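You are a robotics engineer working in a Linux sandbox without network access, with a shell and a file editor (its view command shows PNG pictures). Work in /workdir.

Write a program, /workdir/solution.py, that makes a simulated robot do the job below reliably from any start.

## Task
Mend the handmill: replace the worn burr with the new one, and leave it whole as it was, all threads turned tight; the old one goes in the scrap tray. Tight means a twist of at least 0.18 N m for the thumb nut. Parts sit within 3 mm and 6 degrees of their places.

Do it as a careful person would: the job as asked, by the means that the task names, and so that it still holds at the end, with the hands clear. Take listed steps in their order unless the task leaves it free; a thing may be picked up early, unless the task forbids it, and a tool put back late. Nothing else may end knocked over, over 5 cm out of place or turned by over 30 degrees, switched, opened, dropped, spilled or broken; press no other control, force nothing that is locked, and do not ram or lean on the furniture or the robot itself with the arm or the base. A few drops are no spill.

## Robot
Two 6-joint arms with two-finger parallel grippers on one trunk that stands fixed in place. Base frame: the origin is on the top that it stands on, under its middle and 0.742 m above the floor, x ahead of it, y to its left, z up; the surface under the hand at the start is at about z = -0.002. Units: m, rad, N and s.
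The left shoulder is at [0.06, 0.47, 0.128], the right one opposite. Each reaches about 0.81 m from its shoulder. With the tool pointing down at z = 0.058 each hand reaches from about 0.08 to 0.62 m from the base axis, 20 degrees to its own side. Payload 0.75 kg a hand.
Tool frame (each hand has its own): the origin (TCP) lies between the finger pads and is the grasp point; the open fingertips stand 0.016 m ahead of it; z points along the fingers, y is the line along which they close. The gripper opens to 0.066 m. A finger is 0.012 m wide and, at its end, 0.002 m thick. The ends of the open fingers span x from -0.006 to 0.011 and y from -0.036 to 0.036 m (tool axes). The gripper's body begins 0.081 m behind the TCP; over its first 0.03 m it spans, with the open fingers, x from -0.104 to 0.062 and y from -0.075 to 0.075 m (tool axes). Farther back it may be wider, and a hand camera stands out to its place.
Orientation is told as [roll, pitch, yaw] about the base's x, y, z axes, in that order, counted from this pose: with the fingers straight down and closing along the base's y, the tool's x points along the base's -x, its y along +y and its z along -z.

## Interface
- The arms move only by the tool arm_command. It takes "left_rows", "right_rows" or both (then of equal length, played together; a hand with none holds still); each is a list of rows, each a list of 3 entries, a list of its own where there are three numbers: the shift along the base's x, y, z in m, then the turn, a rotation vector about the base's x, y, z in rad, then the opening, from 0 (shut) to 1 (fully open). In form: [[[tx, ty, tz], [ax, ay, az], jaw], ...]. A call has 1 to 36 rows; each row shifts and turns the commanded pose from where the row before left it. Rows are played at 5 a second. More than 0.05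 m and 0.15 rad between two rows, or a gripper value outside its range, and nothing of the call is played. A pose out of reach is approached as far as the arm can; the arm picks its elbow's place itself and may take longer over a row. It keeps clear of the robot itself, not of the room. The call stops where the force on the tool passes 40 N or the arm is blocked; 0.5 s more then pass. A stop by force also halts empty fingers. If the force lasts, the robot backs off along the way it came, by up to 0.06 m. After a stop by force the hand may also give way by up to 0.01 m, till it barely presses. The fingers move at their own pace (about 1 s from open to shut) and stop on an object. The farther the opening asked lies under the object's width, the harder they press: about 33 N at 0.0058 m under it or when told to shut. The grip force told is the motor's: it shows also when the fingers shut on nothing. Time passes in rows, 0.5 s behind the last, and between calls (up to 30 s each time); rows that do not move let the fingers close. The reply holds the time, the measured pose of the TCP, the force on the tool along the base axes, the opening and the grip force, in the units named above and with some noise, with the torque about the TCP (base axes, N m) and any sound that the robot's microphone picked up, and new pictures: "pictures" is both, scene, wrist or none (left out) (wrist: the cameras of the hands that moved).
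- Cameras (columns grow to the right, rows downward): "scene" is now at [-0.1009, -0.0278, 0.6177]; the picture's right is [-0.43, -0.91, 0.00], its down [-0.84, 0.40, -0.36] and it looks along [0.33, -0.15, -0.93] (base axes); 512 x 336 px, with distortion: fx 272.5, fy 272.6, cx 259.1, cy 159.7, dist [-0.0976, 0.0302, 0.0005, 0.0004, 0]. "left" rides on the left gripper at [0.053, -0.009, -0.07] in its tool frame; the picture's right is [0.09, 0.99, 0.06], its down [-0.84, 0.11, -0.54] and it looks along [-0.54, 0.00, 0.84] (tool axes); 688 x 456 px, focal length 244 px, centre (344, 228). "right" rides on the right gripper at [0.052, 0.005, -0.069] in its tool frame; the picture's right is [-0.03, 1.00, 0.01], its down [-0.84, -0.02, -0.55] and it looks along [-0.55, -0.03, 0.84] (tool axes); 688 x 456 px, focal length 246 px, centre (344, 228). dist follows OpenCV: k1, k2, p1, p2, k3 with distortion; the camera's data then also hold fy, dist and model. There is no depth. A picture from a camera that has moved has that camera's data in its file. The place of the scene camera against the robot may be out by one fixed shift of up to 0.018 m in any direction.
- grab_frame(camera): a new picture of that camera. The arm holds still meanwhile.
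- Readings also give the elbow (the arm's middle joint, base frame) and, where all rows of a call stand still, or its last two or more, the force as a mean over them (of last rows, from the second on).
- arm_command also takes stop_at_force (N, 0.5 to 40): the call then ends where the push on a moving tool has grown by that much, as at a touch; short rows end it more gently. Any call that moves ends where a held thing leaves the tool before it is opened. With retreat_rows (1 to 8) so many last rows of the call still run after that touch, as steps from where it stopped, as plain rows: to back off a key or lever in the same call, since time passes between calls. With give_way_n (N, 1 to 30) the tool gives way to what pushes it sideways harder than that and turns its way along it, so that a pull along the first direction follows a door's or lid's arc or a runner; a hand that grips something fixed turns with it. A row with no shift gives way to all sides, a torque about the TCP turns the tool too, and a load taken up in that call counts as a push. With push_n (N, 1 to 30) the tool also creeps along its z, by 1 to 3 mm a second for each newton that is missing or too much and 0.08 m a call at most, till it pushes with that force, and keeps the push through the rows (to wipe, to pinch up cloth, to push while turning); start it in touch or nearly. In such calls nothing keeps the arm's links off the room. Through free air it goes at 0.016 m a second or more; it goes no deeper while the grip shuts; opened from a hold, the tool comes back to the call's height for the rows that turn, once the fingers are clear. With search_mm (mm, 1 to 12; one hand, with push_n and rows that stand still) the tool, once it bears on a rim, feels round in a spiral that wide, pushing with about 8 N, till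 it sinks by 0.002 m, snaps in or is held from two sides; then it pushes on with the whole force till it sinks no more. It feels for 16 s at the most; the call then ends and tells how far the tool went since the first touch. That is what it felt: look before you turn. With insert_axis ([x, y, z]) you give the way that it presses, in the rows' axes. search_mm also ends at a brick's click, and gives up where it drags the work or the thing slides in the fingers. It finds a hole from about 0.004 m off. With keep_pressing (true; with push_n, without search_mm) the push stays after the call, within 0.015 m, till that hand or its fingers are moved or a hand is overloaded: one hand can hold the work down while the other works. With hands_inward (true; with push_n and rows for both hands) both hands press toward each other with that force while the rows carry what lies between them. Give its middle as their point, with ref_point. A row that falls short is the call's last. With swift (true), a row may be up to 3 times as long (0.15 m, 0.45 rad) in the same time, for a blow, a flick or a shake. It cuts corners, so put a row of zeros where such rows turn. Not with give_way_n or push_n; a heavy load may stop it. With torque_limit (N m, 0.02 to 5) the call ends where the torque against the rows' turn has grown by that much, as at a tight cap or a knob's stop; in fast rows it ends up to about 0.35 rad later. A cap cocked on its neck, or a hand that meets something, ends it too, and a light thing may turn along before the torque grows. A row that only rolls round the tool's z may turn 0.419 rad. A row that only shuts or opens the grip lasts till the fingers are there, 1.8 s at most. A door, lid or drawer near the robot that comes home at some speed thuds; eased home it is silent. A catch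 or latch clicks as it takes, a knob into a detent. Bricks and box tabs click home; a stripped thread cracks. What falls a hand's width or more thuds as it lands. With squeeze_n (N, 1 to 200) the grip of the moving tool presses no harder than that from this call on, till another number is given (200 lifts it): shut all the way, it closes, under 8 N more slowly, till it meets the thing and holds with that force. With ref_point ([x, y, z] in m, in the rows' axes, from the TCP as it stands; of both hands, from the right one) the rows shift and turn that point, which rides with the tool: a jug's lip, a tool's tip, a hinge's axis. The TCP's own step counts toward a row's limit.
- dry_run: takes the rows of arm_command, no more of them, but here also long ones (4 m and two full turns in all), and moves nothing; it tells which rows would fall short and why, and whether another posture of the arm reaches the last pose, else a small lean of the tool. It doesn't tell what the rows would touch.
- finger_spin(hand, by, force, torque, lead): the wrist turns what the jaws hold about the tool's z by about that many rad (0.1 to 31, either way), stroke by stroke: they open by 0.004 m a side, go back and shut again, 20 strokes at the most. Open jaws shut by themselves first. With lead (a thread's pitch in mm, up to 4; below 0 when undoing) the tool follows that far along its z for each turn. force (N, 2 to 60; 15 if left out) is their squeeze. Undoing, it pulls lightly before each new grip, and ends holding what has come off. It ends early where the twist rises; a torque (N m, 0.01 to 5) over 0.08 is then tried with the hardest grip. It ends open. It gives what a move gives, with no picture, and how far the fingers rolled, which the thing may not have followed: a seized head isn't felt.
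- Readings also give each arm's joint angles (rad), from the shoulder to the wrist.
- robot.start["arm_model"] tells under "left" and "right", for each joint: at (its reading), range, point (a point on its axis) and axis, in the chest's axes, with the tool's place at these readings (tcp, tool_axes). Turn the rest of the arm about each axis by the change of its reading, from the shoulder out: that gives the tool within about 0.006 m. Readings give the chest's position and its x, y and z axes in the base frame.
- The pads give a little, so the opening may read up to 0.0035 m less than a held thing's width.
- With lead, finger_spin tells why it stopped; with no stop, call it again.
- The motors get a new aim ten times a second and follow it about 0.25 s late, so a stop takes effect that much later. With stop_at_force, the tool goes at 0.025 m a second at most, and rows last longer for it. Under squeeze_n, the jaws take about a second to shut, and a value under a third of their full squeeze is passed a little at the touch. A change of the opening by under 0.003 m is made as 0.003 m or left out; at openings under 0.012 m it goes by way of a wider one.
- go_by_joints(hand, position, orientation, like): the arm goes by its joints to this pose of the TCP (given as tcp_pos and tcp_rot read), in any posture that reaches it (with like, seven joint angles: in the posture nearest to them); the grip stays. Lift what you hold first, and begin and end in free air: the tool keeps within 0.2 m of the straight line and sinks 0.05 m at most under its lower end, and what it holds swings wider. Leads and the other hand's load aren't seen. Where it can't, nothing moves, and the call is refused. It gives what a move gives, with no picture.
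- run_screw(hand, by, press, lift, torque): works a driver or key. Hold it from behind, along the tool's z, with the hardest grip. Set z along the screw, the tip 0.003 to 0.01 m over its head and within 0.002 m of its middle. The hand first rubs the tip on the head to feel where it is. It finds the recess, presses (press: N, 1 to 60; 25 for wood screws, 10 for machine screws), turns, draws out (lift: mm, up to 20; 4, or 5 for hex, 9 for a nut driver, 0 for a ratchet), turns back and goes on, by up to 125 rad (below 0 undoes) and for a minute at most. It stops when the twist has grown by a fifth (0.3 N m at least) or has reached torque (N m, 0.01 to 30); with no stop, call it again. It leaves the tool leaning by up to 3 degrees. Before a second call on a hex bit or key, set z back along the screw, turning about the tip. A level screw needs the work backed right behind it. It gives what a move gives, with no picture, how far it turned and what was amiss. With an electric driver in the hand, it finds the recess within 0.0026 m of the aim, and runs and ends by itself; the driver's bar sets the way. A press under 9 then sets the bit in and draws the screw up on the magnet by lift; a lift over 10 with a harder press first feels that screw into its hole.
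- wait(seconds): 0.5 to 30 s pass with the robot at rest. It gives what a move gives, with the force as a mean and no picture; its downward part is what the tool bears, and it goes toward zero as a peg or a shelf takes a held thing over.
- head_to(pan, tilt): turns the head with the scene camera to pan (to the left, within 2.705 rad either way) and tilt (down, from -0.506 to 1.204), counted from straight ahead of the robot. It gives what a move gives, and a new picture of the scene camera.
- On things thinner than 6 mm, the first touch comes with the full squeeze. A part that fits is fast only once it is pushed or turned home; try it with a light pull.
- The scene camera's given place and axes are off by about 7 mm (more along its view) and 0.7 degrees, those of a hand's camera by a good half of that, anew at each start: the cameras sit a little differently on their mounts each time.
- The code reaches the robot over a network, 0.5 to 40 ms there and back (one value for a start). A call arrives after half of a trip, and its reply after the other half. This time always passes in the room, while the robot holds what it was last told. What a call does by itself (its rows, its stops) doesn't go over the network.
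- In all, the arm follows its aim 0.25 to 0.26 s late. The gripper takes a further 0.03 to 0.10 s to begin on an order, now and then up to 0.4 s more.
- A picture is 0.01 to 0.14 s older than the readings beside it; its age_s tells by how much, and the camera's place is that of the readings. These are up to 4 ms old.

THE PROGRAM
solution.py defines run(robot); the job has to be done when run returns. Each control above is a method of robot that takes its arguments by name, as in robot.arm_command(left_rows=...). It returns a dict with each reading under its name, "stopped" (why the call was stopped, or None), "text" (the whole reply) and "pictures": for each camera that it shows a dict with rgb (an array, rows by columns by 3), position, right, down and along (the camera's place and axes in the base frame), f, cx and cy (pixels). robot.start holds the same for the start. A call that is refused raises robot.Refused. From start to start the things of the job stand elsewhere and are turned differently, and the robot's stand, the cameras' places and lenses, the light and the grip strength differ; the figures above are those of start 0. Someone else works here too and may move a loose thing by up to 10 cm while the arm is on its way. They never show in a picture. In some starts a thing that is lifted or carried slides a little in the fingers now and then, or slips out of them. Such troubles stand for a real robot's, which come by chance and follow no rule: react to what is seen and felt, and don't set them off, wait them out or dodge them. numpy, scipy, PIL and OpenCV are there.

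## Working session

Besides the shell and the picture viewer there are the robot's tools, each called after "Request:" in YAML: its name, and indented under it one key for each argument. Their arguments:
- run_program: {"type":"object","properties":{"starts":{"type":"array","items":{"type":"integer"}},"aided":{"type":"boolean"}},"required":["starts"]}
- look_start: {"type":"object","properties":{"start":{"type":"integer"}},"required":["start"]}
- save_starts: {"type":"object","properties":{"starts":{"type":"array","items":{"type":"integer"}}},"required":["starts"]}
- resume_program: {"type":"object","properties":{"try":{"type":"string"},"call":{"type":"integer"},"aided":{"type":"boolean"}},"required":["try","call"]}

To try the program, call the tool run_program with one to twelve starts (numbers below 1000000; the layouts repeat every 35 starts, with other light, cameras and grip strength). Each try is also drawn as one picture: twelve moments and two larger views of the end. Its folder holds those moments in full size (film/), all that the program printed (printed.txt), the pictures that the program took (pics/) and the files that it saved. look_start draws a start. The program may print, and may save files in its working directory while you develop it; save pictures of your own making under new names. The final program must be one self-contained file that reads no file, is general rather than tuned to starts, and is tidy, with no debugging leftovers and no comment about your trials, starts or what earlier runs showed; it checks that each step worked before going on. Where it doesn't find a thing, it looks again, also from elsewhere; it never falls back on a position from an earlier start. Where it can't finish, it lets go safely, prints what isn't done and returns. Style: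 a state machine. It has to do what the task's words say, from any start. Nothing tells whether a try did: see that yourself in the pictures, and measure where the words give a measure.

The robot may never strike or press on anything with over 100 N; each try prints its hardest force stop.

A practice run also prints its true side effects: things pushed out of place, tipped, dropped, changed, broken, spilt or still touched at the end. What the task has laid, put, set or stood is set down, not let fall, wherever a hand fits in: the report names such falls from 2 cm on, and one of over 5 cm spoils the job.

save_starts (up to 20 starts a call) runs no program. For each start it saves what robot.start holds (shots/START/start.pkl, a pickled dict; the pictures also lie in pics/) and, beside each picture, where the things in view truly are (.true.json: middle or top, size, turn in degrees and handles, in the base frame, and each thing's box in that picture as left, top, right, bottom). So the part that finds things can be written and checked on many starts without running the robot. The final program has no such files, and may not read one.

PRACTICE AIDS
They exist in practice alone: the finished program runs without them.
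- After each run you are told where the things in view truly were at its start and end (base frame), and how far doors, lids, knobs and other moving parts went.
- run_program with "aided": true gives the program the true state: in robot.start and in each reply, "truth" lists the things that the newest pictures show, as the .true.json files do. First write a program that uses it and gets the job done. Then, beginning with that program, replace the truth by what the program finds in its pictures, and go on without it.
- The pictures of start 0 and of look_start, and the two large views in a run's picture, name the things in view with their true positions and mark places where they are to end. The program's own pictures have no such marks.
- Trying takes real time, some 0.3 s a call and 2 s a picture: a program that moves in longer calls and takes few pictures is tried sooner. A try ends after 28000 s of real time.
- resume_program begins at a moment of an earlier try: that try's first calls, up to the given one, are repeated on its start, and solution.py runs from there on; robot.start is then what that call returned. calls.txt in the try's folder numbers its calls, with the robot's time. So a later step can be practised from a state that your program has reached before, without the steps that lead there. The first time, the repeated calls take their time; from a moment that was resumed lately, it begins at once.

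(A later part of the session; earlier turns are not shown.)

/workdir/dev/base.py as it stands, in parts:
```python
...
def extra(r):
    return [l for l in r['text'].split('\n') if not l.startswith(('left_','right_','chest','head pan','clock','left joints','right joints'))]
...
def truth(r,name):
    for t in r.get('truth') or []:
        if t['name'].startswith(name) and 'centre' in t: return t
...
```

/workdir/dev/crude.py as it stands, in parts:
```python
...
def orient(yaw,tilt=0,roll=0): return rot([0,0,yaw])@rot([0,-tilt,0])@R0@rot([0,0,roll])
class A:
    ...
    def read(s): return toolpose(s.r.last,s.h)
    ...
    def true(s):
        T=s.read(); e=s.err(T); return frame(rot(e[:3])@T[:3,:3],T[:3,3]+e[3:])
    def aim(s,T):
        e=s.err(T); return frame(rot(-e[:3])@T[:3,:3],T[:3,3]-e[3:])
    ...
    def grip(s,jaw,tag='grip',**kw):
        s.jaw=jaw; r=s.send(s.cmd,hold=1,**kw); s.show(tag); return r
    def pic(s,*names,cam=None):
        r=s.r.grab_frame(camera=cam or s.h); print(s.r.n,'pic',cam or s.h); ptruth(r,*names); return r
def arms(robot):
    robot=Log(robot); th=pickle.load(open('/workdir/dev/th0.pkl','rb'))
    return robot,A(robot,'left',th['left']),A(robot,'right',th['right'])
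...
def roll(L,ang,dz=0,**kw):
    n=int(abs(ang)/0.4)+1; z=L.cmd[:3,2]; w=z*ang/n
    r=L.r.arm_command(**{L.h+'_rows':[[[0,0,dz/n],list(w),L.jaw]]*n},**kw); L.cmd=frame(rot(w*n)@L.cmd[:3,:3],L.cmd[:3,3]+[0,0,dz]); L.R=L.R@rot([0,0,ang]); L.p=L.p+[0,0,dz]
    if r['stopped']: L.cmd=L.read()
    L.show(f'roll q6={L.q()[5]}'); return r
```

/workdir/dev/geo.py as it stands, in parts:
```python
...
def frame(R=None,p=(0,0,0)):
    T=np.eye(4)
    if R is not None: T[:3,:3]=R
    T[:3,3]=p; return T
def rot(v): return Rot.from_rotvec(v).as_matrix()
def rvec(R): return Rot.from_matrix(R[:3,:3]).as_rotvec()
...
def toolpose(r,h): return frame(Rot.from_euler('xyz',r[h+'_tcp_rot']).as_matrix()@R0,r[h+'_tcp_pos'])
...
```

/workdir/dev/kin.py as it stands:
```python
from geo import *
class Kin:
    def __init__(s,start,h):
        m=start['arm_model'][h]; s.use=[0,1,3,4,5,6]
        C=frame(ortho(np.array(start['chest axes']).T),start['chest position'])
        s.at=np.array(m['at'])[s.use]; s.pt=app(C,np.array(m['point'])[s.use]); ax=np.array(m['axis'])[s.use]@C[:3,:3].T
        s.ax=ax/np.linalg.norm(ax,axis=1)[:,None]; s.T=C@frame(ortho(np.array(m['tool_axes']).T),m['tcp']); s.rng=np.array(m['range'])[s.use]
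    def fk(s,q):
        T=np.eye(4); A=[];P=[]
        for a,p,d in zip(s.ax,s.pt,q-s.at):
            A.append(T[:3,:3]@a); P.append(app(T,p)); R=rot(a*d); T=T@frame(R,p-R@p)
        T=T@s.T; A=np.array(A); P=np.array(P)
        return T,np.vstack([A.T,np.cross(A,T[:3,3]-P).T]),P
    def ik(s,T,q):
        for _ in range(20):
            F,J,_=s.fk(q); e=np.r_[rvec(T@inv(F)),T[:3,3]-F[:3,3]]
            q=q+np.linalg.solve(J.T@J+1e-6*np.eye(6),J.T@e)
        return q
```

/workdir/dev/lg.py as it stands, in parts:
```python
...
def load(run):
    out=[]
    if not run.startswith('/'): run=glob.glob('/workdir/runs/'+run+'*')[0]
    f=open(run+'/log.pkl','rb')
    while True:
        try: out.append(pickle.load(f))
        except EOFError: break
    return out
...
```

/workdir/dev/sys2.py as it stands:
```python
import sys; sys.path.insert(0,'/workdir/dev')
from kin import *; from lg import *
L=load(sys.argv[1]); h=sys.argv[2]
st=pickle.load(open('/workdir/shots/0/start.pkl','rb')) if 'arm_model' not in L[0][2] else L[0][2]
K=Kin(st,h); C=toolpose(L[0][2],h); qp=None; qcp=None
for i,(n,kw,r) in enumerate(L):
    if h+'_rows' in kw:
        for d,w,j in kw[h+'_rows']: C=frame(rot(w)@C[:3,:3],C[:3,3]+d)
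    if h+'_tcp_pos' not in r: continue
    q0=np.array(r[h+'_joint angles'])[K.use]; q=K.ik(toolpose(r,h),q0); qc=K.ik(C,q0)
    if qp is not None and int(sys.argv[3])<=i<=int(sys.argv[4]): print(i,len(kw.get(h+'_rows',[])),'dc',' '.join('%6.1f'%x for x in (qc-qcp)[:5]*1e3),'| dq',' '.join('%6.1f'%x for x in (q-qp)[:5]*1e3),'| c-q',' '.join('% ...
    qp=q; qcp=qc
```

```bash
cd /workdir && python3 dev/sys2.py 011_start0 left 42 79; python3 dev/sys2.py 012 left 3 17
```

```text
42 8 dc  115.4  562.7 -339.6    0.0 -223.7 | dq  109.3  562.0 -328.4    0.4 -224.3 | c-q    1.3    3.9  -17.5    0.3    0.1   -2.0
43 1 dc   -0.0   -0.0    0.0    0.0   -0.0 | dq   -0.1    0.6   -1.2   -0.1   -1.4 | c-q    1.4    3.3  -16.3    0.4    1.5   -1.9
44 4 dc   -5.0   -5.0   -5.0   -5.0   -5.0 | dq    0.3    6.0  -11.6   -2.7   -8.3 | c-q   -4.0   -7.7   -9.7   -1.9    4.8   -5.8
45 4 dc   -5.0   -5.0   -5.0   -5.0   -5.0 | dq   -2.7    0.2   -4.4   -2.2    0.2 | c-q   -6.2  -12.9  -10.3   -4.8   -0.4   -8.7
46 4 dc   -5.0   -5.0   -5.0   -5.0   -5.0 | dq   -4.6   -1.1   -5.5   -8.8  -12.1 | c-q   -6.6  -16.9   -9.8   -0.9    6.7   -9.8
47 4 dc   -5.0   -5.0   -5.0   -5.0   -5.0 | dq   -3.6   -0.6   -1.7   -1.8   -0.8 | c-q   -8.0  -21.2  -13.1   -4.1    2.5   -5.0
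48 4 dc   -5.0   -5.0   -5.0   -5.0   -5.0 | dq   -4.1   -6.4   -0.7   -9.1   -6.9 | c-q   -8.9  -19.8  -17.4   -0.0    4.3   -0.7
49 4 dc   -5.0   -5.0   -5.0   -5.0   -5.0 | dq   -6.9   -2.9   -9.5   -4.3   -1.6 | c-q   -7.1  -21.9  -12.9   -0.7    0.9   -4.2
50 3 dc    3.0    3.0    3.0    3.0    3.0 | dq   -0.5   -3.5    2.3    0.8   -4.7 | c-q   -3.6  -15.4  -12.1    1.5    8.6   -2.9
51 3 dc    3.0    3.0    3.0    3.0    3.0 | dq    0.3    0.6   -0.9    0.1    0.2 | c-q   -0.9  -13.0   -8.3    4.4   11.4    1.7
52 3 dc    3.0    3.0    3.0    3.0    3.0 | dq    2.8   -0.6    1.2    0.9    7.6 | c-q   -0.7   -9.4   -6.4    6.5    6.8    0.1
53 2 dc    3.0    3.0    3.0    3.0    3.0 | dq    3.0   -0.0    4.3    2.9   -1.2 | c-q   -0.7   -6.4   -7.7    6.6   11.0   -0.4
54 2 dc    3.0    3.0    3.0    3.0    3.0 | dq    0.4   -0.8    4.8   11.5    4.7 | c-q    1.9   -2.5   -9.5   -1.9    9.3    2.6
55 2 dc    3.0    3.0    3.0    3.0    3.0 | dq    4.9    1.0   -1.5   -0.2    3.6 | c-q    0.0   -0.5   -5.0    1.3    8.7    0.8
56 2 dc    3.0    3.0    3.0    3.0    3.0 | dq    2.4    0.8    0.1    4.2    3.0 | c-q    0.7    1.7   -2.0    0.1    8.7    2.8
57 2 dc    3.0    3.0    3.0    3.0    3.0 | dq    4.3    1.6    6.9    0.2    3.6 | c-q   -0.6    3.1   -5.9    2.9    8.1   -0.5
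58 2 dc    3.0    3.0    3.0    3.0    3.0 | dq    2.1    1.1    3.4    3.2    0.4 | c-q    0.2    5.0   -6.3    2.7   10.7   -0.2
59 2 dc    3.0    3.0    3.0    3.0    3.0 | dq    3.8    6.7    2.7    2.9   10.6 | c-q   -0.5    1.3   -6.0    2.9    3.1   -1.4
60 2 dc    3.0    3.0    3.0    3.0    3.0 | dq    2.7    0.7    1.0    4.0   -1.9 | c-q   -0.2    3.6   -3.9    1.8    8.0   -1.8
61 2 dc    3.0    3.0    3.0    3.0    3.0 | dq    5.8    4.5    3.0    0.6    4.5 | c-q   -3.0    2.1   -3.9    4.2    6.4   -0.7
62 2 dc    3.0    3.0    3.0    3.0    3.0 | dq    1.4    3.9    5.0    3.7    3.0 | c-q   -1.5    1.2   -5.9    3.5    6.4    0.3
63 2 dc    3.0    3.0    3.0    3.0    3.0 | dq    1.9    0.5    1.7    2.4    2.7 | c-q   -0.4    3.7   -4.5    4.2    6.7   -0.1
64 2 dc    3.0    3.0    3.0    3.0    3.0 | dq    6.0    3.9    6.7    1.8    1.3 | c-q   -3.3    2.7   -8.2    5.4    8.4   -1.4
65 2 dc   -3.0   -3.0   -3.0   -3.0   -3.0 | dq   -0.3   -0.8    1.5    2.0   -0.8 | c-q   -6.0    0.6  -12.7    0.3    6.3   -4.4
66 2 dc   -3.0   -3.0   -3.0   -3.0   -3.0 | dq    0.6    2.0   -6.3   -2.0    4.4 | c-q   -9.7   -4.5   -9.4   -0.7   -1.2   -7.7
67 2 dc   -3.0   -3.0   -3.0   -3.0   -3.0 | dq   -3.2   -1.4    1.9   -1.6   -8.4 | c-q   -9.5   -6.1  -14.3   -2.1    4.2   -7.2
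68 2 dc   -3.0   -3.0   -3.0   -3.0   -3.0 | dq   -4.6    1.5   -5.2   -2.4   -0.1 | c-q   -7.9  -10.5  -12.0   -2.7    1.4   -3.2
69 2 dc   -3.0   -3.0   -3.0   -3.0   -3.0 | dq   -2.3   -0.0   -9.9   -4.5    3.1 | c-q   -8.6  -13.5   -5.2   -1.2   -4.7   -3.1
70 2 dc   -3.0   -3.0   -3.0   -3.0   -3.0 | dq   -5.9   -0.2    0.6   -1.5  -10.3 | c-q   -5.7  -16.3   -8.8   -2.7    2.6   -4.0
71 2 dc   -3.0   -3.0   -3.0   -3.0   -3.0 | dq    1.3   -1.3   -0.1   -6.5   -7.3 | c-q  -10.1  -18.0  -11.7    0.8    7.0   -6.3
72 2 dc   -3.0   -3.0   -3.0   -3.0   -3.0 | dq   -3.5   -0.5   -0.9   -0.1   -0.6 | c-q   -9.6  -20.5  -13.8   -2.2    4.6   -5.9
73 2 dc   -3.0   -3.0   -3.0   -3.0   -3.0 | dq   -2.8   -1.8    1.7   -3.1   -2.8 | c-q   -9.8  -21.6  -18.5   -2.0    4.3   -6.5
74 2 dc   -3.0   -3.0   -3.0   -3.0   -3.0 | dq   -3.3   -8.3   -7.3   -2.8   -7.4 | c-q   -9.4  -16.3  -14.2   -2.2    8.7   -4.9
75 2 dc   -3.0   -3.0   -3.0   -3.0   -3.0 | dq   -4.5   -3.0   -1.5   -1.2   -4.5 | c-q   -7.9  -16.3  -15.7   -4.0   10.2   -4.2
76 2 dc   -3.0   -3.0   -3.0   -3.0   -3.0 | dq   -3.2   -2.5    3.4   -7.0   -0.7 | c-q   -7.7  -16.8  -22.2   -0.0    7.9   -4.0
77 3 dc   -3.0   -3.0   -3.0   -3.0   -3.0 | dq   -3.6    0.4   -7.3   -4.1   -1.0 | c-q   -7.1  -20.1  -17.8    1.1    6.0   -2.8
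78 3 dc   -3.0   -3.0   -3.0   -3.0   -3.0 | dq   -3.8   -2.5   -3.7    0.1    0.0 | c-q   -6.3  -20.6  -17.2   -2.0    2.9   -1.0
79 3 dc   -3.0   -3.0   -3.0   -3.0   -3.0 | dq   -3.7   -2.7   -8.1   -3.1   -3.3 | c-q   -5.6  -20.9  -12.1   -1.9    3.2   -1.0
3 1 dc    0.0    0.1   -0.1   -0.3    0.1 | dq    0.0    0.0    0.0    0.0    0.0 | c-q    0.0    0.1   -0.1   -0.3    0.1    0.1
4 1 dc    0.0    0.1   -0.1   -0.3    0.1 | dq    0.0    0.0    0.0    0.0    0.0 | c-q    0.1    0.2   -0.2   -0.6    0.2    0.3
5 1 dc    0.0   -0.4   15.6   -0.3  -15.0 | dq    0.5    0.9   -0.1  -12.7   -2.3 | c-q   -0.4   -1.1   15.5   11.8  -12.5   -5.7
6 1 dc   -0.3   -0.8   24.4    7.4  -22.6 | dq   -1.0   -0.7   21.2    4.7  -25.7 | c-q    0.3   -1.2   18.7   14.5   -9.4   -6.7
7 1 dc    0.3   -0.2   20.6    4.6  -16.2 | dq    0.8   -0.6   16.1   -0.3  -10.5 | c-q   -0.3   -0.8   23.2   19.5  -15.1  -11.6
8 1 dc   -0.2    0.4   19.5    4.9  -18.8 | dq   -1.3    0.2   23.9   16.9  -22.6 | c-q    0.8   -0.5   18.8    7.5  -11.3   -4.5
9 1 dc   -4.2   -1.8    1.7   -2.8    0.3 | dq   -5.7   -4.4    6.3    4.4   -3.9 | c-q    2.2    2.1   14.2    0.3   -7.1    2.2
10 1 dc   -3.7   -0.1   -0.9   -3.8    2.5 | dq   -1.1    0.4   -0.9   -7.9    6.7 | c-q   -0.4    1.5   14.1    4.4  -11.3    1.4
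11 1 dc   -0.7    1.8   -4.7   -0.3    0.6 | dq   -0.5   -0.4    0.5   -2.1   -0.0 | c-q   -0.6    3.8    8.9    6.1  -10.8    2.8
12 1 dc   -0.2    3.0   -7.1    0.7    1.8 | dq   -0.6   -0.0   -0.3   -0.2    0.3 | c-q   -0.1    6.8    2.1    7.1   -9.3    4.4
13 1 dc    2.2    5.0  -10.4   -0.2    3.0 | dq    0.6   -0.7  -10.8   -0.6    3.5 | c-q    1.4   12.5    2.5    7.4   -9.8    4.2
14 1 dc    3.1    7.1   -7.0   -0.6    2.3 | dq   -0.8    0.8   -2.7   -0.2    0.7 | c-q    5.2   18.8   -1.9    7.0   -8.2    1.7
15 3 dc   -0.0    0.4   16.2    0.1  -16.6 | dq    0.1    0.0   -1.3   -0.7  -14.7 | c-q    5.1   19.3   15.5    7.8  -10.0    1.4
16 3 dc   -0.0    0.7   15.8    0.1  -16.5 | dq   -0.4   -0.5   17.3    0.1  -18.8 | c-q    5.5   20.5   14.1    7.7   -7.7    1.7
17 3 dc   -0.0    1.0   15.5    0.1  -16.5 | dq    1.1    0.5   17.8   -1.3  -18.2 | c-q    4.3   21.0   11.8    9.1   -6.0   -1.0
```

```bash
cd /workdir && cat > dev/sys3.py <<'EOF'
import sys; sys.path.insert(0,'/workdir/dev')
from kin import *; from lg import *
def data(run,h):
    L=load(run)
    st=pickle.load(open('/workdir/shots/0/start.pkl','rb')) if 'arm_model' not in L[0][2] else L[0][2]
    K=Kin(st,h); C=toolpose(L[0][2],h); out=[]
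    for i,(n,kw,r) in enumerate(L):
        if h+'_rows' not in kw: continue
        for d,w,j in kw[h+'_rows']: C=frame(rot(w)@C[:3,:3],C[:3,3]+d)
        q0=np.array(r[h+'_joint angles'])[K.use]; q=K.ik(toolpose(r,h),q0); qc=K.ik(C,q0); J=K.fk(q)[1]
        out.append(np.r_[qc-q,J.T@np.r_[r[h+'_moment'],r[h+'_ft_force']],q])
    return np.array(out)
if __name__=='__main__':
  for run,h,sl in [('012','left',slice(14,None)),('011_start0','left',slice(3,None)),('011_start1','left',slice(3,None)),('011_start0','right',slice(3,-1)),('011_start2','right',slice(3,-1))]:
    D=data(run,h)[sl]; print(run,h)
    for j in range(6):
        a=np.polyfit(D[:,j],D[:,6+j],1); b=np.polyfit(D[:,6+j],D[:,j],1); print('  ',j,'k %.0f %.0f'%(-a[0],-1/b[0]),'res Nm %.3f'%np.std(D[:,6+j]-np.polyval(a,D[:,j])),'tau range',np.round(np.percentile(D[:,6+j],[5,95]),2),'zero at %.1f'%(b[1]*1e3))
EOF
python3 dev/sys3.py
```

```text
012 left
   0 k 34 182 res Nm 0.229 tau range [-0.36  0.35] zero at 3.1
   1 k 119 244 res Nm 1.774 tau range [-4.76  2.01] zero at 18.6
   2 k 207 258 res Nm 1.052 tau range [-3.93  3.17] zero at 10.3
   3 k 14 58 res Nm 0.095 tau range [-0.19  0.16] zero at 5.8
   4 k -34 -450 res Nm 0.830 tau range [-0.99  1.45] zero at -4.0
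   5 k 4 20 res Nm 0.038 tau range [-0.06  0.06] zero at -0.8
011_start0 left
   0 k 22 189 res Nm 0.227 tau range [-0.32  0.49] zero at -4.8
   1 k 51 94 res Nm 0.430 tau range [-0.76  1.18] zero at -6.3
   2 k 60 556 res Nm 0.819 tau range [-1.47  1.46] zero at -10.3
   3 k 21 105 res Nm 0.124 tau range [-0.2   0.22] zero at 0.5
   4 k 93 235 res Nm 0.414 tau range [-0.93  0.7 ] zero at 5.1
   5 k 11 23 res Nm 0.036 tau range [-0.07  0.08] zero at -2.9
011_start1 left
   0 k 21 106 res Nm 0.229 tau range [-0.42  0.37] zero at -3.3
   1 k 63 81 res Nm 0.302 tau range [-0.73  1.19] zero at -6.7
   2 k 84 221 res Nm 0.574 tau range [-0.94  1.32] zero at -10.1
   3 k 18 154 res Nm 0.136 tau range [-0.22  0.22] zero at -0.8
   4 k 74 172 res Nm 0.283 tau range [-0.5  0.8] zero at 6.0
   5 k 6 18 res Nm 0.038 tau range [-0.07  0.07] zero at -1.3
011_start0 right
   0 k 39 124 res Nm 0.245 tau range [-0.42  0.51] zero at 5.2
   1 k 63 92 res Nm 0.425 tau range [-1.28  1.21] zero at -5.5
   2 k 82 282 res Nm 0.654 tau range [-1.28  1.17] zero at -10.2
   3 k 10 104 res Nm 0.106 tau range [-0.16  0.21] zero at -20.1
   4 k 47 224 res Nm 0.354 tau range [-0.55  0.7 ] zero at -2.8
   5 k 5 18 res Nm 0.035 tau range [-0.07  0.07] zero at 17.1
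011_start2 right
   0 k 20 189 res Nm 0.218 tau range [-0.41  0.32] zero at 8.8
   1 k 71 104 res Nm 0.507 tau range [-1.08  1.49] zero at -1.2
   2 k 142 323 res Nm 0.743 tau range [-1.33  1.84] zero at -9.7
   3 k 3 183 res Nm 0.093 tau range [-0.19  0.14] zero at -28.9
   4 k 50 222 res Nm 0.457 tau range [-0.64  0.99] zero at -5.1
   5 k 5 37 res Nm 0.048 tau range [-0.07  0.08] zero at 23.6
```

```bash
cd /workdir && cat > solution.py <<'EOF'
import sys; sys.path.insert(0,'/workdir/dev')
from crude import *
def run(robot):
    robot,L,R=arms(robot)
    name='runner'
    T=L.true(); L.R=T[:3,:3]; L.p=T[:3,3]; L.jaw=0
    f=open('out.txt','w')
    def q(): return L.K.ik(L.read(),L.q())
    q0=q(); p0=L.read()[:3,3]
    def sh(tag): print(robot.n,tag,' '.join('%5.1f'%x for x in (q()-q0)*1e3),'|',' '.join('%5.1f'%x for x in (L.read()[:3,3]-p0)*1e3),robot.last['left_ft_force'],file=f)
    def play(ds):
        rows=[]
        for d in ds:
            C=L.K.fk(q0+np.array(d)*1e-3)[0]; rows.append([list((C-L.cmd)[:3,3]),list(rvec(C@inv(L.cmd))),0]); L.cmd=C
        robot.arm_command(left_rows=rows)
    for i in range(6): play([0]); sh('zero1')
    for i in range(4): play([0]*8); sh('zero8')
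    a=np.array([8,16,10,6,6,5])
    for i in range(6):
        play([a*(-1)**(k//2)*(1-k//2/6) for k in range(13)]); sh('degauss')
        if i<3: robot.wait(seconds=0.5); sh('   wait')
    for i in range(8): play([0.1*(-1)**i]); sh('tiny')
    for i in range(4): play([0.1*(-1)**k for k in range(8)]); sh('tiny8')
    f.close()
EOF
```

```text
(no output)
```

Request:
resume_program:
  try: "010_start0"
  call: 228
  aided: true

```text
start 0: the program ran to its end; ended at 338 s after 31 calls; force stops 0; side effects: quern runner is still touched; picture: runs/013_start0/film.png
truly, at the start (base frame, m): new burr middle [0.119, -0.178, 0.005], turned -20.0 degrees; runner with its shaft middle [0.205, 0.031, 0.129], turned -94.0 degrees; brass hopper middle [0.205, 0.031, 0.11], turned -94.0 degrees; crank middle [0.203, -0.01, 0.18], turned -94.0 degrees; thumb nut middle [0.205, 0.031, 0.181], turned -42.0 degrees; scrap tray top [0.039, -0.295, 0.002], turned -98.0 degrees; leaflet middle [0.471, 0.281, 0.127], turned -105.0 degrees; sealed herb jar middle [0.525, -0.231, 0.072], turned -132.0 degrees; sealed herb jar middle [0.537, -0.362, 0.072], turned -65.0 degrees; scrap tray middle [0.039, -0.295, 0.009], turned -98.0 degrees
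truly, at the end (base frame, m): new burr middle [0.119, -0.178, 0.005], turned -20.0 degrees; runner with its shaft middle [0.206, 0.031, 0.255], turned -94.0 degrees; brass hopper middle [0.251, 0.239, 0.04], turned -66.0 degrees; crank middle [0.091, 0.18, 0.021], turned -103.0 degrees; thumb nut middle [0.301, 0.151, 0.006], turned 109.0 degrees; worn burr middle [0.205, 0.031, 0.081], turned -94.0 degrees; scrap tray top [0.039, -0.295, 0.002], turned -98.0 degrees; sealed herb jar middle [0.525, -0.231, 0.072], turned -132.0 degrees; scrap tray middle [0.039, -0.295, 0.009], turned -98.0 degrees; sealed herb jar middle [0.537, -0.362, 0.072], turned -65.0 degrees; leaflet middle [0.471, 0.281, 0.127], turned -105.0 degrees
```

```bash
cd /workdir && cat runs/013*/out.txt
```

```text
1 zero1   0.0   0.0   0.0   0.0   0.0   0.0 |   0.0   0.0   0.0 [-1.3, -0.8, -6.5]
2 zero1   0.0   0.0   0.0   0.0   0.0   0.0 |   0.0   0.0   0.0 [-0.6, -1.2, -5.7]
3 zero1   0.0   0.0   0.0   0.0   0.0   0.0 |   0.0   0.0   0.0 [0.0, -0.3, -6.4]
4 zero1   0.0   0.0   0.0   0.0   0.0   0.0 |   0.0   0.0   0.0 [-0.2, -0.1, -6.2]
5 zero1   0.0   0.0   0.0   0.0   0.0   0.0 |   0.0   0.0   0.0 [-0.5, -0.8, -5.6]
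6 zero1   0.0   0.0   0.0   0.0   0.0   0.0 |   0.0   0.0   0.0 [-0.3, -0.5, -6.4]
7 zero8   0.0   0.0   0.0   0.0   0.0   0.0 |   0.0   0.0   0.0 [-0.3, 0.6, -6.0]
8 zero8   0.0   0.0   0.0   0.0   0.0   0.0 |   0.0   0.0   0.0 [0.1, -0.1, -5.9]
9 zero8   0.0   0.0   0.0   0.0   0.0   0.0 |   0.0   0.0   0.0 [0.4, -0.7, -6.1]
10 zero8   0.0   0.0   0.0   0.0   0.0   0.0 |   0.0   0.0   0.0 [-0.3, -0.1, -6.1]
11 degauss  -2.4  -4.8 -17.6 -10.4   8.7   4.0 |   3.0   0.4   8.4 [0.6, -3.0, -2.5]
12    wait  -2.3  -4.5 -18.0 -10.4   8.8   4.0 |   3.0   0.3   8.4 [1.1, -2.8, -1.7]
13 degauss  -1.5  -6.0 -12.4  -9.8   4.8   4.6 |   2.4   0.5   7.3 [1.1, -2.9, -2.8]
14    wait  -1.9  -5.8 -13.0  -6.6   8.0   2.0 |   1.9   0.8   7.1 [0.0, -0.2, -5.0]
15 degauss  -2.8  -6.4 -12.6 -11.1   8.4   2.4 |   3.0   1.4   7.2 [0.5, -0.4, -3.1]
16    wait  -2.8  -6.4 -12.6 -11.1   8.4   2.4 |   3.0   1.4   7.2 [1.1, -0.5, -2.8]
17 degauss  -3.0  -5.4 -14.2  -8.1  10.8   3.4 |   2.6   1.3   7.1 [-0.5, 1.3, -5.1]
18 degauss  -1.9  -7.1 -11.8 -10.9  12.3   5.7 |   2.3   2.1   6.8 [-0.8, 1.3, -5.8]
19 degauss  -1.5  -7.2 -13.0 -14.0  10.7   4.7 |   2.8   1.8   7.5 [0.6, -1.7, -3.7]
20 tiny  -1.5  -7.2 -13.0 -14.0  10.7   4.7 |   2.8   1.8   7.5 [1.0, -0.6, -3.8]
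21 tiny  -1.5  -7.2 -13.0 -14.0  10.7   4.7 |   2.8   1.8   7.5 [0.5, -1.7, -3.3]
22 tiny  -1.5  -7.2 -13.3 -14.0  11.0   4.7 |   2.8   1.8   7.6 [1.2, -0.8, -3.3]
23 tiny  -1.5  -7.2 -13.3 -14.0  11.0   4.7 |   2.8   1.8   7.6 [0.5, -1.0, -2.7]
24 tiny  -1.5  -7.2 -13.3 -14.0  11.0   4.7 |   2.8   1.8   7.6 [0.2, -0.8, -3.1]
25 tiny  -1.5  -7.2 -13.3 -14.0  11.0   4.7 |   2.8   1.8   7.6 [1.6, -1.7, -3.2]
26 tiny  -1.4  -7.0 -13.6 -14.2   9.1   4.9 |   2.9   1.4   7.8 [1.1, -1.2, -2.5]
27 tiny  -2.2  -7.1 -13.4 -11.5   9.0   2.9 |   2.8   1.4   7.8 [1.2, -0.5, -4.9]
28 tiny8  -2.8  -7.4 -12.7  -8.9   8.5   1.3 |   2.6   1.4   7.7 [-0.5, 0.3, -5.5]
29 tiny8  -2.8  -7.4 -12.7  -8.9   8.5   1.3 |   2.6   1.4   7.7 [0.2, 0.8, -4.7]
30 tiny8  -2.8  -7.4 -12.7  -8.9   8.5   1.3 |   2.6   1.4   7.7 [0.1, 0.6, -4.5]
31 tiny8  -2.8  -7.4 -12.7  -8.9   8.5   1.3 |   2.6   1.4   7.7 [-1.1, 0.0, -5.2]
```

```bash
cd /workdir && cat > solution.py <<'EOF'
import sys; sys.path.insert(0,'/workdir/dev')
from crude import *
def run(robot):
    robot,L,R=arms(robot)
    rng=np.random.default_rng(0)
    def q(): return L.K.ik(L.read(),L.q())
    q0=q(); p0=L.read()[:3,3]
    def play(ds):
        rows=[]
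        for d in ds:
            C=L.K.fk(q0+np.array(d)*1e-3)[0]; rows.append([list((C-L.cmd)[:3,3]),list(rvec(C@inv(L.cmd))),0]); L.cmd=C
        robot.arm_command(left_rows=rows)
    a=np.array([8,16,10,6,6,5])
    V={'none':[0*a],'p1 n6 x1':[a*(-1)**k*(1-k/6) for k in range(7)],'p1 n6 x2':[2*a*(-1)**k*(1-k/6) for k in range(7)],'p1 n12 x1.5':[1.5*a*(-1)**k*(1-k/12) for k in range(13)],
       'p1 n12 x2.5':[2.5*a*(-1)**k*(1-k/12) for k in range(13)],'p2 n12':[a*(-1)**(k//2)*(1-k//2/6) for k in range(13)],
       'p1 n12 x1.5 mixed':[1.5*a*[1,1,-1,-1,1,1]*(-1)**k*(1-k/12) for k in range(13)],'p1 n24 x1.5':[1.5*a*(-1)**k*(1-k/24) for k in range(25)]}
    for name,ds in V.items():
        X=[]
        for i in range(10):
            o=rng.choice([-1,1],6)*2*a
            play([o,o,o/2,0*o]+ds); X.append(np.r_[q()-q0,L.read()[:3,3]-p0]*1e3)
        print(name,np.round(np.mean(X,0),1),np.round(np.std(X,0),2))
EOF
```

```text
(no output)
```

Request:
resume_program:
  try: "010_start0"
  call: 228

```text
start 0: the program crashed; ended at 398 s after 41 calls; force stops 0; side effects: quern runner is still touched; picture: runs/014_start0/film.png
truly, at the start (base frame, m): new burr middle [0.119, -0.178, 0.005], turned -20.0 degrees; runner with its shaft middle [0.205, 0.031, 0.129], turned -94.0 degrees; brass hopper middle [0.205, 0.031, 0.11], turned -94.0 degrees; crank middle [0.203, -0.01, 0.18], turned -94.0 degrees; thumb nut middle [0.205, 0.031, 0.181], turned -42.0 degrees; scrap tray top [0.039, -0.295, 0.002], turned -98.0 degrees; leaflet middle [0.471, 0.281, 0.127], turned -105.0 degrees; sealed herb jar middle [0.525, -0.231, 0.072], turned -132.0 degrees; sealed herb jar middle [0.537, -0.362, 0.072], turned -65.0 degrees; scrap tray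 middle [0.039, -0.295, 0.009], turned -98.0 degrees
truly, at the end (base frame, m): new burr middle [0.119, -0.178, 0.005], turned -20.0 degrees; runner with its shaft middle [0.204, 0.03, 0.25], turned -94.0 degrees; brass hopper middle [0.251, 0.239, 0.04], turned -66.0 degrees; crank middle [0.091, 0.18, 0.021], turned -103.0 degrees; thumb nut middle [0.301, 0.151, 0.006], turned 109.0 degrees; worn burr middle [0.205, 0.031, 0.081], turned -94.0 degrees; scrap tray top [0.039, -0.295, 0.002], turned -98.0 degrees; sealed herb jar middle [0.525, -0.231, 0.072], turned -132.0 degrees; scrap tray middle [0.039, -0.295, 0.009], turned -98.0 degrees; sealed herb jar middle [0.537, -0.362, 0.072], turned -65.0 degrees; leaflet middle [0.471, 0.281, 0.127], turned -105.0 degrees
none [ -2.4  -4.9 -16.3  -6.2  10.4   3.4   2.1   0.7   7.7] [ 5.54 13.15  5.68  2.11  2.96  3.1   2.08  1.84  7.68]
p1 n6 x1 [ -0.7  -6.4 -10.5  -5.5   8.6  -0.2   1.    1.1   6.3] [0.51 5.62 3.05 1.8  2.92 1.54 0.55 0.83 3.02]
p1 n6 x2 [ -1.3  -6.3 -10.   -7.7   8.7   0.    1.6   1.4   6. ] [1.44 2.36 3.17 1.32 2.6  2.89 0.57 0.67 0.73]
p1 n12 x1.5 [ 1.7 -7.7 -9.1 -7.1  7.3  2.   0.2  1.1  6.5] [1.31 3.06 2.81 2.79 2.73 3.63 0.65 0.35 1.64]
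Traceback (most recent call last):
  File "solution.py", line 21, in run
    play([o,o,o/2,0*o]+ds); X.append(np.r_[q()-q0,L.read()[:3,3]-p0]*1e3)
    ~~~~^^^^^^^^^^^^^^^^^^
  File "solution.py", line 12, in play
    robot.arm_command(left_rows=rows)
    ~~~~~~~~~~~~~~~~~^^^^^^^^^^^^^^^^
  File "/workdir/dev/base.py", line 16, in call
    r=getattr(s._r,name)(**kw); s.n+=1; s._put(name,kw,r)
Refused: row 6 steps farther than a row can; nothing moved
```

```bash
cd /workdir && cat > solution.py <<'EOF'
import sys; sys.path.insert(0,'/workdir/dev')
from crude import *
def run(robot):
    robot,L,R=arms(robot)
    t=robot.start['clock']
    name,ztop,depth,offs={154:('crank',0.197,0.024,(1,2,3,4)),222:('brass',0.122,0.02,(1,2,3,4))}.get(int(t),('runner',0.227,0.016,(1,2,3)) if t<300 else ('worn',0.098,0.024,(1,2,3,4)))
    L.jaw=0; L.pic(name); R.pic()
    a=np.array([8,30,12,6,6,4])*1e-3
    def tr(): return truth(robot.last,name)
    def c():
        t=tr(); y=np.radians(t['yaw']); return np.array(t['centre'])-(name=='crank')*0.040*np.array([np.cos(y),np.sin(y),0])
    def q(): return L.K.ik(L.read(),L.q())
    def play(qs):
        rows=[]
        for x in qs:
            C=L.K.fk(x)[0]; rows.append([list((C-L.cmd)[:3,3]),list(rvec(C@inv(L.cmd))),0]); L.cmd=C
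        r=robot.arm_command(left_rows=rows)
        if r['stopped']: print(r['stopped']); raise SystemExit
    off=np.zeros(6); Rm=L.read()[:3,:3]; D=[]
    def go(p,n=1,tol=0.0005):
        nonlocal off
        qt=L.K.ik(frame(Rm,p),L.q())
        for i in range(n):
            q0=q(); m=int(np.linalg.norm(p-L.read()[:3,3])/0.004)
            play([q0+(qt-q0)*(k+1)/m+off+0.5*a*(-1)**(k-m) for k in range(m)]+[qt+off+a*(-1)**k*(1-k/6) for k in range(7)])
            D.append(c()-L.read()[:3,3]); e=L.read()[:3,3]-p
            if n==1 or np.linalg.norm(e*[1,1,0.3])<tol: break
            off+=(qt-q())*(0.9 if np.linalg.norm(e)>0.003 else 0.4)
        return i+1
    def sh(tag):
        t=tr(); r=robot.last
        print(robot.n,tag,np.round((L.read()[:3,3]+np.mean(D[-8:],0)-[.205,.031,0])*1e3,1),t['centre'],t['yaw'],t['tilt'],r['left_ft_force'],extra(r) or '')
    go(L.read()[:3,3],4)
    for z in np.linspace(c()[2],ztop,5)[:-1]: go(np.array([.205,.031,z])-np.mean(D[-8:],0),3,0.001)
    for o in (0,)+offs+tuple(-x for x in offs):
        go(np.r_[L.read()[:2,3],ztop-np.mean(D[-8:],0)[2]])
        p=np.array([.205+o*1e-3,.031,ztop])-np.mean(D[-8:],0)
        n=go(p,8); sh('off %s n %d'%(o,n))
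        go(p-[0,0,depth]); sh('    down')
        if o==0: L.pic(); R.pic()
EOF
```

```text
(no output)
```

Request:
resume_program:
  try: "010_start0"
  call: 228
  aided: true

```text
start 0: the program ran to its end; ended at 391 s after 52 calls; force stops 0; side effects: quern runner is still touched; picture: runs/015_start0/film.png
truly, at the start (base frame, m): new burr middle [0.119, -0.178, 0.005], turned -20.0 degrees; runner with its shaft middle [0.205, 0.031, 0.129], turned -94.0 degrees; brass hopper middle [0.205, 0.031, 0.11], turned -94.0 degrees; crank middle [0.203, -0.01, 0.18], turned -94.0 degrees; thumb nut middle [0.205, 0.031, 0.181], turned -42.0 degrees; scrap tray top [0.039, -0.295, 0.002], turned -98.0 degrees; leaflet middle [0.471, 0.281, 0.127], turned -105.0 degrees; sealed herb jar middle [0.525, -0.231, 0.072], turned -132.0 degrees; sealed herb jar middle [0.537, -0.362, 0.072], turned -65.0 degrees; scrap tray middle [0.039, -0.295, 0.009], turned -98.0 degrees
truly, at the end (base frame, m): new burr middle [0.119, -0.178, 0.005], turned -20.0 degrees; runner with its shaft middle [0.203, 0.03, 0.223], turned -94.0 degrees; brass hopper middle [0.251, 0.239, 0.04], turned -66.0 degrees; crank middle [0.091, 0.18, 0.021], turned -103.0 degrees; thumb nut middle [0.301, 0.151, 0.006], turned 109.0 degrees; worn burr middle [0.205, 0.031, 0.081], turned -94.0 degrees; scrap tray top [0.039, -0.295, 0.002], turned -98.0 degrees; sealed herb jar middle [0.525, -0.231, 0.072], turned -132.0 degrees; scrap tray middle [0.039, -0.295, 0.009], turned -98.0 degrees; sealed herb jar middle [0.537, -0.362, 0.072], turned -65.0 degrees; leaflet middle [0.471, 0.281, 0.127], turned -105.0 degrees
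1 pic left
    T runner [0.203, 0.03, 0.247] -94.0 1 [0.204, 0.29]
2 pic right
18 off 0 n 6 [ -0.7   0.2 227.3] [0.205, 0.031, 0.227] -94.0 2 [0.4, -0.1, -3.8] 
19     down [  0.2  -0.7 214.1] [0.205, 0.03, 0.214] -94.0 1 [0.6, -3.5, -1.1] 
20 pic left
21 pic right
26 off 1 n 4 [  1.5  -0.  227.8] [0.206, 0.031, 0.228] -94.0 1 [0.0, 1.0, -5.2] 
27     down [  1.6  -0.3 215. ] [0.207, 0.031, 0.215] -94.0 1 [0.9, -4.2, -1.7] 
34 off 2 n 6 [  2.3  -0.2 227.1] [0.207, 0.031, 0.227] -94.0 1 [-0.9, -2.8, -3.8] 
35     down [  1.7   0.  214.9] [0.206, 0.031, 0.215] -94.0 2 [-0.3, -1.9, -4.5] 
37 off 3 n 1 [  2.9  -0.4 227.1] [0.208, 0.031, 0.227] -94.0 3 [0.3, 0.0, -5.2] 
38     down [  2.3  -0.8 212.9] [0.207, 0.03, 0.213] -94.0 3 [0.4, -3.2, -2.1] 
41 off -1 n 2 [ -1.   -0.  228.3] [0.204, 0.031, 0.228] -94.0 3 [-0.1, -1.8, -2.6] 
42     down [  0.2   0.3 213.4] [0.205, 0.031, 0.213] -94.0 1 [0.7, -3.6, -2.2] 
47 off -2 n 4 [ -1.8   0.1 226.6] [0.203, 0.031, 0.226] -94.0 1 [-0.8, 0.4, -3.7] 
48     down [ -1.5  -1.3 222.7] [0.204, 0.029, 0.223] -94.0 2 [0.5, -1.7, 2.0] 
51 off -3 n 2 [ -2.9   0.2 226.6] [0.202, 0.031, 0.227] -94.0 1 [-1.1, 0.4, -5.0] 
52     down [ -2.2  -0.9 222.9] [0.203, 0.03, 0.223] -94.0 2 [0.0, -0.9, 3.5]
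```

Request:
resume_program:
  try: "010_start0"
  call: 171
  aided: true

```text
start 0: the program ran to its end; ended at 351 s after 61 calls; force stops 0; side effects: quern hopper is still touched; picture: runs/016_start0/film.png
truly, at the start (base frame, m): new burr middle [0.119, -0.178, 0.005], turned -20.0 degrees; runner with its shaft middle [0.205, 0.031, 0.129], turned -94.0 degrees; brass hopper middle [0.205, 0.031, 0.11], turned -94.0 degrees; crank middle [0.203, -0.01, 0.18], turned -94.0 degrees; thumb nut middle [0.205, 0.031, 0.181], turned -42.0 degrees; scrap tray top [0.039, -0.295, 0.002], turned -98.0 degrees; leaflet middle [0.471, 0.281, 0.127], turned -105.0 degrees; sealed herb jar middle [0.525, -0.231, 0.072], turned -132.0 degrees; sealed herb jar middle [0.537, -0.362, 0.072], turned -65.0 degrees; scrap tray middle [0.039, -0.295, 0.009], turned -98.0 degrees
truly, at the end (base frame, m): new burr middle [0.119, -0.178, 0.005], turned -20.0 degrees; runner with its shaft middle [0.205, 0.032, 0.129], turned -93.0 degrees; brass hopper middle [0.203, 0.03, 0.111], turned -86.0 degrees; crank middle [0.091, 0.18, 0.021], turned -103.0 degrees; thumb nut middle [0.301, 0.151, 0.006], turned 109.0 degrees; scrap tray top [0.039, -0.295, 0.002], turned -98.0 degrees; sealed herb jar middle [0.525, -0.231, 0.072], turned -132.0 degrees; scrap tray middle [0.039, -0.295, 0.009], turned -98.0 degrees; sealed herb jar middle [0.537, -0.362, 0.072], turned -65.0 degrees; leaflet middle [0.471, 0.281, 0.127], turned -105.0 degrees
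1 pic left
    T brass [0.209, 0.035, 0.243] -86.0 3 [0.198, 0.287]
2 pic right
22 off 0 n 8 [ -0.2   0.3 122. ] [0.205, 0.031, 0.122] -86.0 3 [0.4, -2.1, -3.2] 
23     down [ -0.4  -0.  109.7] [0.206, 0.031, 0.11] -86.0 1 [-0.3, -2.7, 4.9] 
24 pic left
25 pic right
27 off 1 n 1 [  0.8  -0.2 122. ] [0.206, 0.031, 0.122] -86.0 1 [0.0, -0.5, -3.2] 
28     down [  0.1  -0.5 109.4] [0.206, 0.031, 0.11] -86.0 0 [-1.0, -2.1, 3.6] 
32 off 2 n 3 [  2.6   0.1 122.8] [0.208, 0.031, 0.123] -86.0 0 [-0.7, 1.9, -4.0] 
33     down [  0.6  -0.3 109.6] [0.206, 0.031, 0.11] -86.0 0 [-1.1, 0.3, 3.5] 
38 off 3 n 4 [  3.    0.2 123.1] [0.208, 0.031, 0.123] -86.0 0 [-0.5, -0.4, -4.3] 
39     down [  1.5  -0.2 109.8] [0.206, 0.031, 0.11] -87.0 0 [-0.6, -0.8, 4.9] 
41 off 4 n 1 [  3.8  -0.1 122.5] [0.209, 0.031, 0.122] -86.0 0 [0.3, -0.8, -3.5] 
42     down [  1.4  -0.  109.6] [0.206, 0.031, 0.11] -86.0 0 [-0.6, -0.6, 6.5] 
47 off -1 n 4 [ -1.3   0.  121.9] [0.204, 0.031, 0.122] -86.0 1 [0.5, -1.1, -3.0] 
48     down [ -0.4  -0.6 109.7] [0.205, 0.03, 0.11] -86.0 0 [0.2, 1.4, 2.2] 
50 off -2 n 1 [ -2.3  -0.1 122.2] [0.203, 0.031, 0.122] -86.0 0 [0.4, -1.4, -3.3] 
51     down [ -0.5  -0.5 109.8] [0.205, 0.031, 0.11] -86.0 1 [1.6, -2.2, 4.2] 
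54 off -3 n 2 [ -2.9   0.6 122.7] [0.202, 0.032, 0.123] -86.0 0 [0.6, -1.5, -2.2] 
55     down [ -1.7   0.3 110.1] [0.204, 0.031, 0.111] -86.0 1 [-0.2, 0.3, -1.2] 
60 off -4 n 4 [ -4.1   0.5 122. ] [0.201, 0.032, 0.122] -86.0 1 [0.2, 0.1, -4.6] 
61     down [ -2.2  -0.6 110.7] [0.203, 0.03, 0.111] -86.0 2 [2.0, -2.6, 4.9]
```

Request:
resume_program:
  try: "010_start0"
  call: 113
  aided: true

```text
start 0: the program ran to its end; ended at 313 s after 77 calls; force stops 0; side effects: quern crank is still touched; picture: runs/017_start0/film.png
truly, at the start (base frame, m): new burr middle [0.119, -0.178, 0.005], turned -20.0 degrees; runner with its shaft middle [0.205, 0.031, 0.129], turned -94.0 degrees; brass hopper middle [0.205, 0.031, 0.11], turned -94.0 degrees; crank middle [0.203, -0.01, 0.18], turned -94.0 degrees; thumb nut middle [0.205, 0.031, 0.181], turned -42.0 degrees; scrap tray top [0.039, -0.295, 0.002], turned -98.0 degrees; leaflet middle [0.471, 0.281, 0.127], turned -105.0 degrees; sealed herb jar middle [0.525, -0.231, 0.072], turned -132.0 degrees; sealed herb jar middle [0.537, -0.362, 0.072], turned -65.0 degrees; scrap tray middle [0.039, -0.295, 0.009], turned -98.0 degrees
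truly, at the end (base frame, m): new burr middle [0.119, -0.178, 0.005], turned -20.0 degrees; runner with its shaft middle [0.205, 0.032, 0.129], turned -95.0 degrees; brass hopper middle [0.205, 0.031, 0.11], turned -94.0 degrees; crank middle [0.201, -0.01, 0.179], turned -95.0 degrees; thumb nut middle [0.301, 0.151, 0.006], turned 109.0 degrees; scrap tray top [0.039, -0.295, 0.002], turned -98.0 degrees; sealed herb jar middle [0.525, -0.231, 0.072], turned -132.0 degrees; scrap tray middle [0.039, -0.295, 0.009], turned -98.0 degrees; sealed herb jar middle [0.537, -0.362, 0.072], turned -65.0 degrees; leaflet middle [0.471, 0.281, 0.127], turned -105.0 degrees
1 pic left
    T crank [0.203, -0.011, 0.218] -94.0 6 [0.19, 0.246]
2 pic right
21 off 0 n 8 [  0.2  -1.2 197.4] [0.203, -0.01, 0.197] -94.0 7 [0.8, -2.6, 0.7] 
22     down [ -0.1  -0.9 178.5] [0.202, -0.009, 0.179] -94.0 6 [0.8, -4.6, 4.5] 
23 pic left
24 pic right
31 off 1 n 6 [  1.5  -0.3 197.2] [0.204, -0.009, 0.196] -95.0 9 [0.6, -2.6, 0.3] 
32     down [  0.2  -1.3 178.7] [0.202, -0.01, 0.179] -95.0 9 [-0.5, -1.1, 2.6] 
36 off 2 n 3 [  2.   -0.1 196.2] [0.204, -0.009, 0.196] -95.0 10 [0.4, -2.5, -0.2] 
37     down [  1.2  -1.2 178.3] [0.202, -0.01, 0.179] -95.0 9 [0.3, -3.1, 4.0] 
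39 off 3 n 1 [  3.   -0.2 196.1] [0.205, -0.009, 0.196] -95.0 9 [-0.1, -0.9, -1.6] 
40     down [  3.8  -2.1 187.4] [0.205, -0.011, 0.189] -95.0 8 [0.7, -1.7, 9.3] 
43 off 4 n 2 [  4.3  -0.2 197.4] [0.206, -0.009, 0.197] -95.0 10 [1.0, -3.8, 0.5] 
44     down [  3.9  -1.1 187.6] [0.205, -0.01, 0.189] -95.0 8 [1.6, -3.7, 7.7] 
51 off -1 n 6 [ -1.1  -0.3 197.9] [0.2, -0.009, 0.198] -95.0 10 [-0.6, 0.2, -1.3] 
52     down [ -0.2  -1.6 178.4] [0.201, -0.01, 0.179] -95.0 9 [1.4, -3.2, 2.9] 
61 off -2 n 8 [ -1.6  -1.6 197.1] [0.2, -0.01, 0.197] -95.0 9 [0.3, -1.2, -0.7] 
62     down [ -0.2  -1.3 178.1] [0.201, -0.01, 0.179] -95.0 9 [1.6, -3.8, -0.3] 
71 off -3 n 8 [ -2.9  -0.3 197.1] [0.198, -0.009, 0.197] -95.0 10 [0.6, -0.6, -0.6] 
72     down [ -0.3  -1.5 178.1] [0.201, -0.01, 0.179] -95.0 9 [2.5, -5.5, -0.7] 
76 off -4 n 3 [ -4.6   0.  197.1] [0.197, -0.009, 0.197] -95.0 10 [1.1, -2.4, 0.5] 
77     down [ -0.8  -1.4 178.4] [0.201, -0.01, 0.179] -95.0 9 [1.7, -4.1, 3.6]
```

Request:
resume_program:
  try: "010_start0"
  call: 281
  aided: true

```text
start 0: the program ran to its end; ended at 354 s after 11 calls; force stops 2, the hardest at 55 N; side effects: none; picture: runs/018_start0/film.png
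truly, at the start (base frame, m): new burr middle [0.119, -0.178, 0.005], turned -20.0 degrees; runner with its shaft middle [0.205, 0.031, 0.129], turned -94.0 degrees; brass hopper middle [0.205, 0.031, 0.11], turned -94.0 degrees; crank middle [0.203, -0.01, 0.18], turned -94.0 degrees; thumb nut middle [0.205, 0.031, 0.181], turned -42.0 degrees; scrap tray top [0.039, -0.295, 0.002], turned -98.0 degrees; leaflet middle [0.471, 0.281, 0.127], turned -105.0 degrees; sealed herb jar middle [0.525, -0.231, 0.072], turned -132.0 degrees; sealed herb jar middle [0.537, -0.362, 0.072], turned -65.0 degrees; scrap tray middle [0.039, -0.295, 0.009], turned -98.0 degrees
truly, at the end (base frame, m): new burr middle [0.119, -0.178, 0.005], turned -20.0 degrees; runner with its shaft middle [0.331, 0.051, 0.04], turned -80.0 degrees; brass hopper middle [0.251, 0.239, 0.04], turned -66.0 degrees; crank middle [0.091, 0.18, 0.021], turned -103.0 degrees; thumb nut middle [0.301, 0.151, 0.006], turned 109.0 degrees; worn burr middle [0.205, 0.032, 0.081], turned -94.0 degrees; scrap tray top [0.039, -0.295, 0.002], turned -98.0 degrees; sealed herb jar middle [0.525, -0.231, 0.072], turned -132.0 degrees; scrap tray middle [0.039, -0.295, 0.009], turned -98.0 degrees; sealed herb jar middle [0.537, -0.362, 0.072], turned -65.0 degrees; leaflet middle [0.471, 0.281, 0.127], turned -105.0 degrees
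1 pic left
    T worn [0.205, 0.032, 0.081] -94.0 0 [0.075, 0.087]
2 pic right
stopped in row 4 (left hand): the force on the tool passed its limit at 48 N (the readings are from after the stop); the commanded pose is now the measured one
```

```bash
cd /workdir && cat > solution.py <<'EOF'
import sys; sys.path.insert(0,'/workdir/dev')
from crude import *
def run(robot):
    robot,L,R=arms(robot)
    name='thumb'
    L.jaw=0; L.pic(name); R.pic()
    if truth(robot.last,name)['centre'][2]<0.195: return
    a=np.array([8,30,12,6,6,4])*1e-3
    def tr(): return truth(robot.last,name)
    def c(): return np.array(tr()['centre'])
    def q(): return L.K.ik(L.read(),L.q())
    def play(qs,**kw):
        rows=[]
        for x in qs:
            C=L.K.fk(x)[0]; rows.append([list((C-L.cmd)[:3,3]),list(rvec(C@inv(L.cmd))),L.jaw]); L.cmd=C
        r=robot.arm_command(left_rows=rows,**kw)
        if r['stopped']: print(r['stopped']); raise SystemExit
    off=np.zeros(6); D=[]
    def go(p,n=1,tol=0.0005):
        nonlocal off
        qt=L.K.ik(frame(Rm,p),L.q())
        for i in range(n):
            q0=q(); m=int(np.linalg.norm(p-L.read()[:3,3])/0.004)
            play([q0+(qt-q0)*(k+1)/m+off+0.5*a*(-1)**(k-m) for k in range(m)]+[qt+off+a*(-1)**k*(1-k/6) for k in range(7)])
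            D.append(c()-L.read()[:3,3]); e=L.read()[:3,3]-p
            if n==1 or np.linalg.norm(e*[1,1,0.3])<tol: break
            off+=(qt-q())*(0.9 if np.linalg.norm(e)>0.003 else 0.4)
        return i+1
    def sh(tag):
        t=tr(); r=robot.last; k=truth(r,'crank')
        print(robot.n,tag,np.round(L.true()[:3,3]*1e3,1),t['centre'],t['yaw'],t['tilt'],'crank',k['yaw'],k['tilt'],r['left_ft_force'],r['left_moment'][2],'q6',L.q()[5],'lag %.3f'%rvec(L.cmd@inv(L.read()))[2],r['left_finger_gap'],r['stopped'] or '')
    L.show=lambda *a:None; L.R=np.eye(3); L.p=np.zeros(3)
    roll(L,-2.6); Rm=L.aim(frame(orient(-1.25,0,-2.6),L.true()[:3,3]))[:3,:3]
    go(L.read()[:3,3],4)
    go(np.array([.205,.031,.2])-np.mean(D[-8:],0),3,0.001)
    p=np.array([.2065,.031,.194])-np.mean(D[-8:],0)
    go(p,8); sh('above'); go(p-[0,0,0.012]); sh('down'); R.pic()
    for k in range(12):
        r=roll(L,5.2,-0.001,torque_limit=0.3); sh('roll')
        if r['stopped']: break
        L.grip(0.62); roll(L,-5.2); go(p-[0,0,0.007+0.001*k],3,0.001); L.grip(0)
    for k in range(4):
        roll(L,0.02); sh('more')
    R.pic()
EOF
```

```text
(no output)
```

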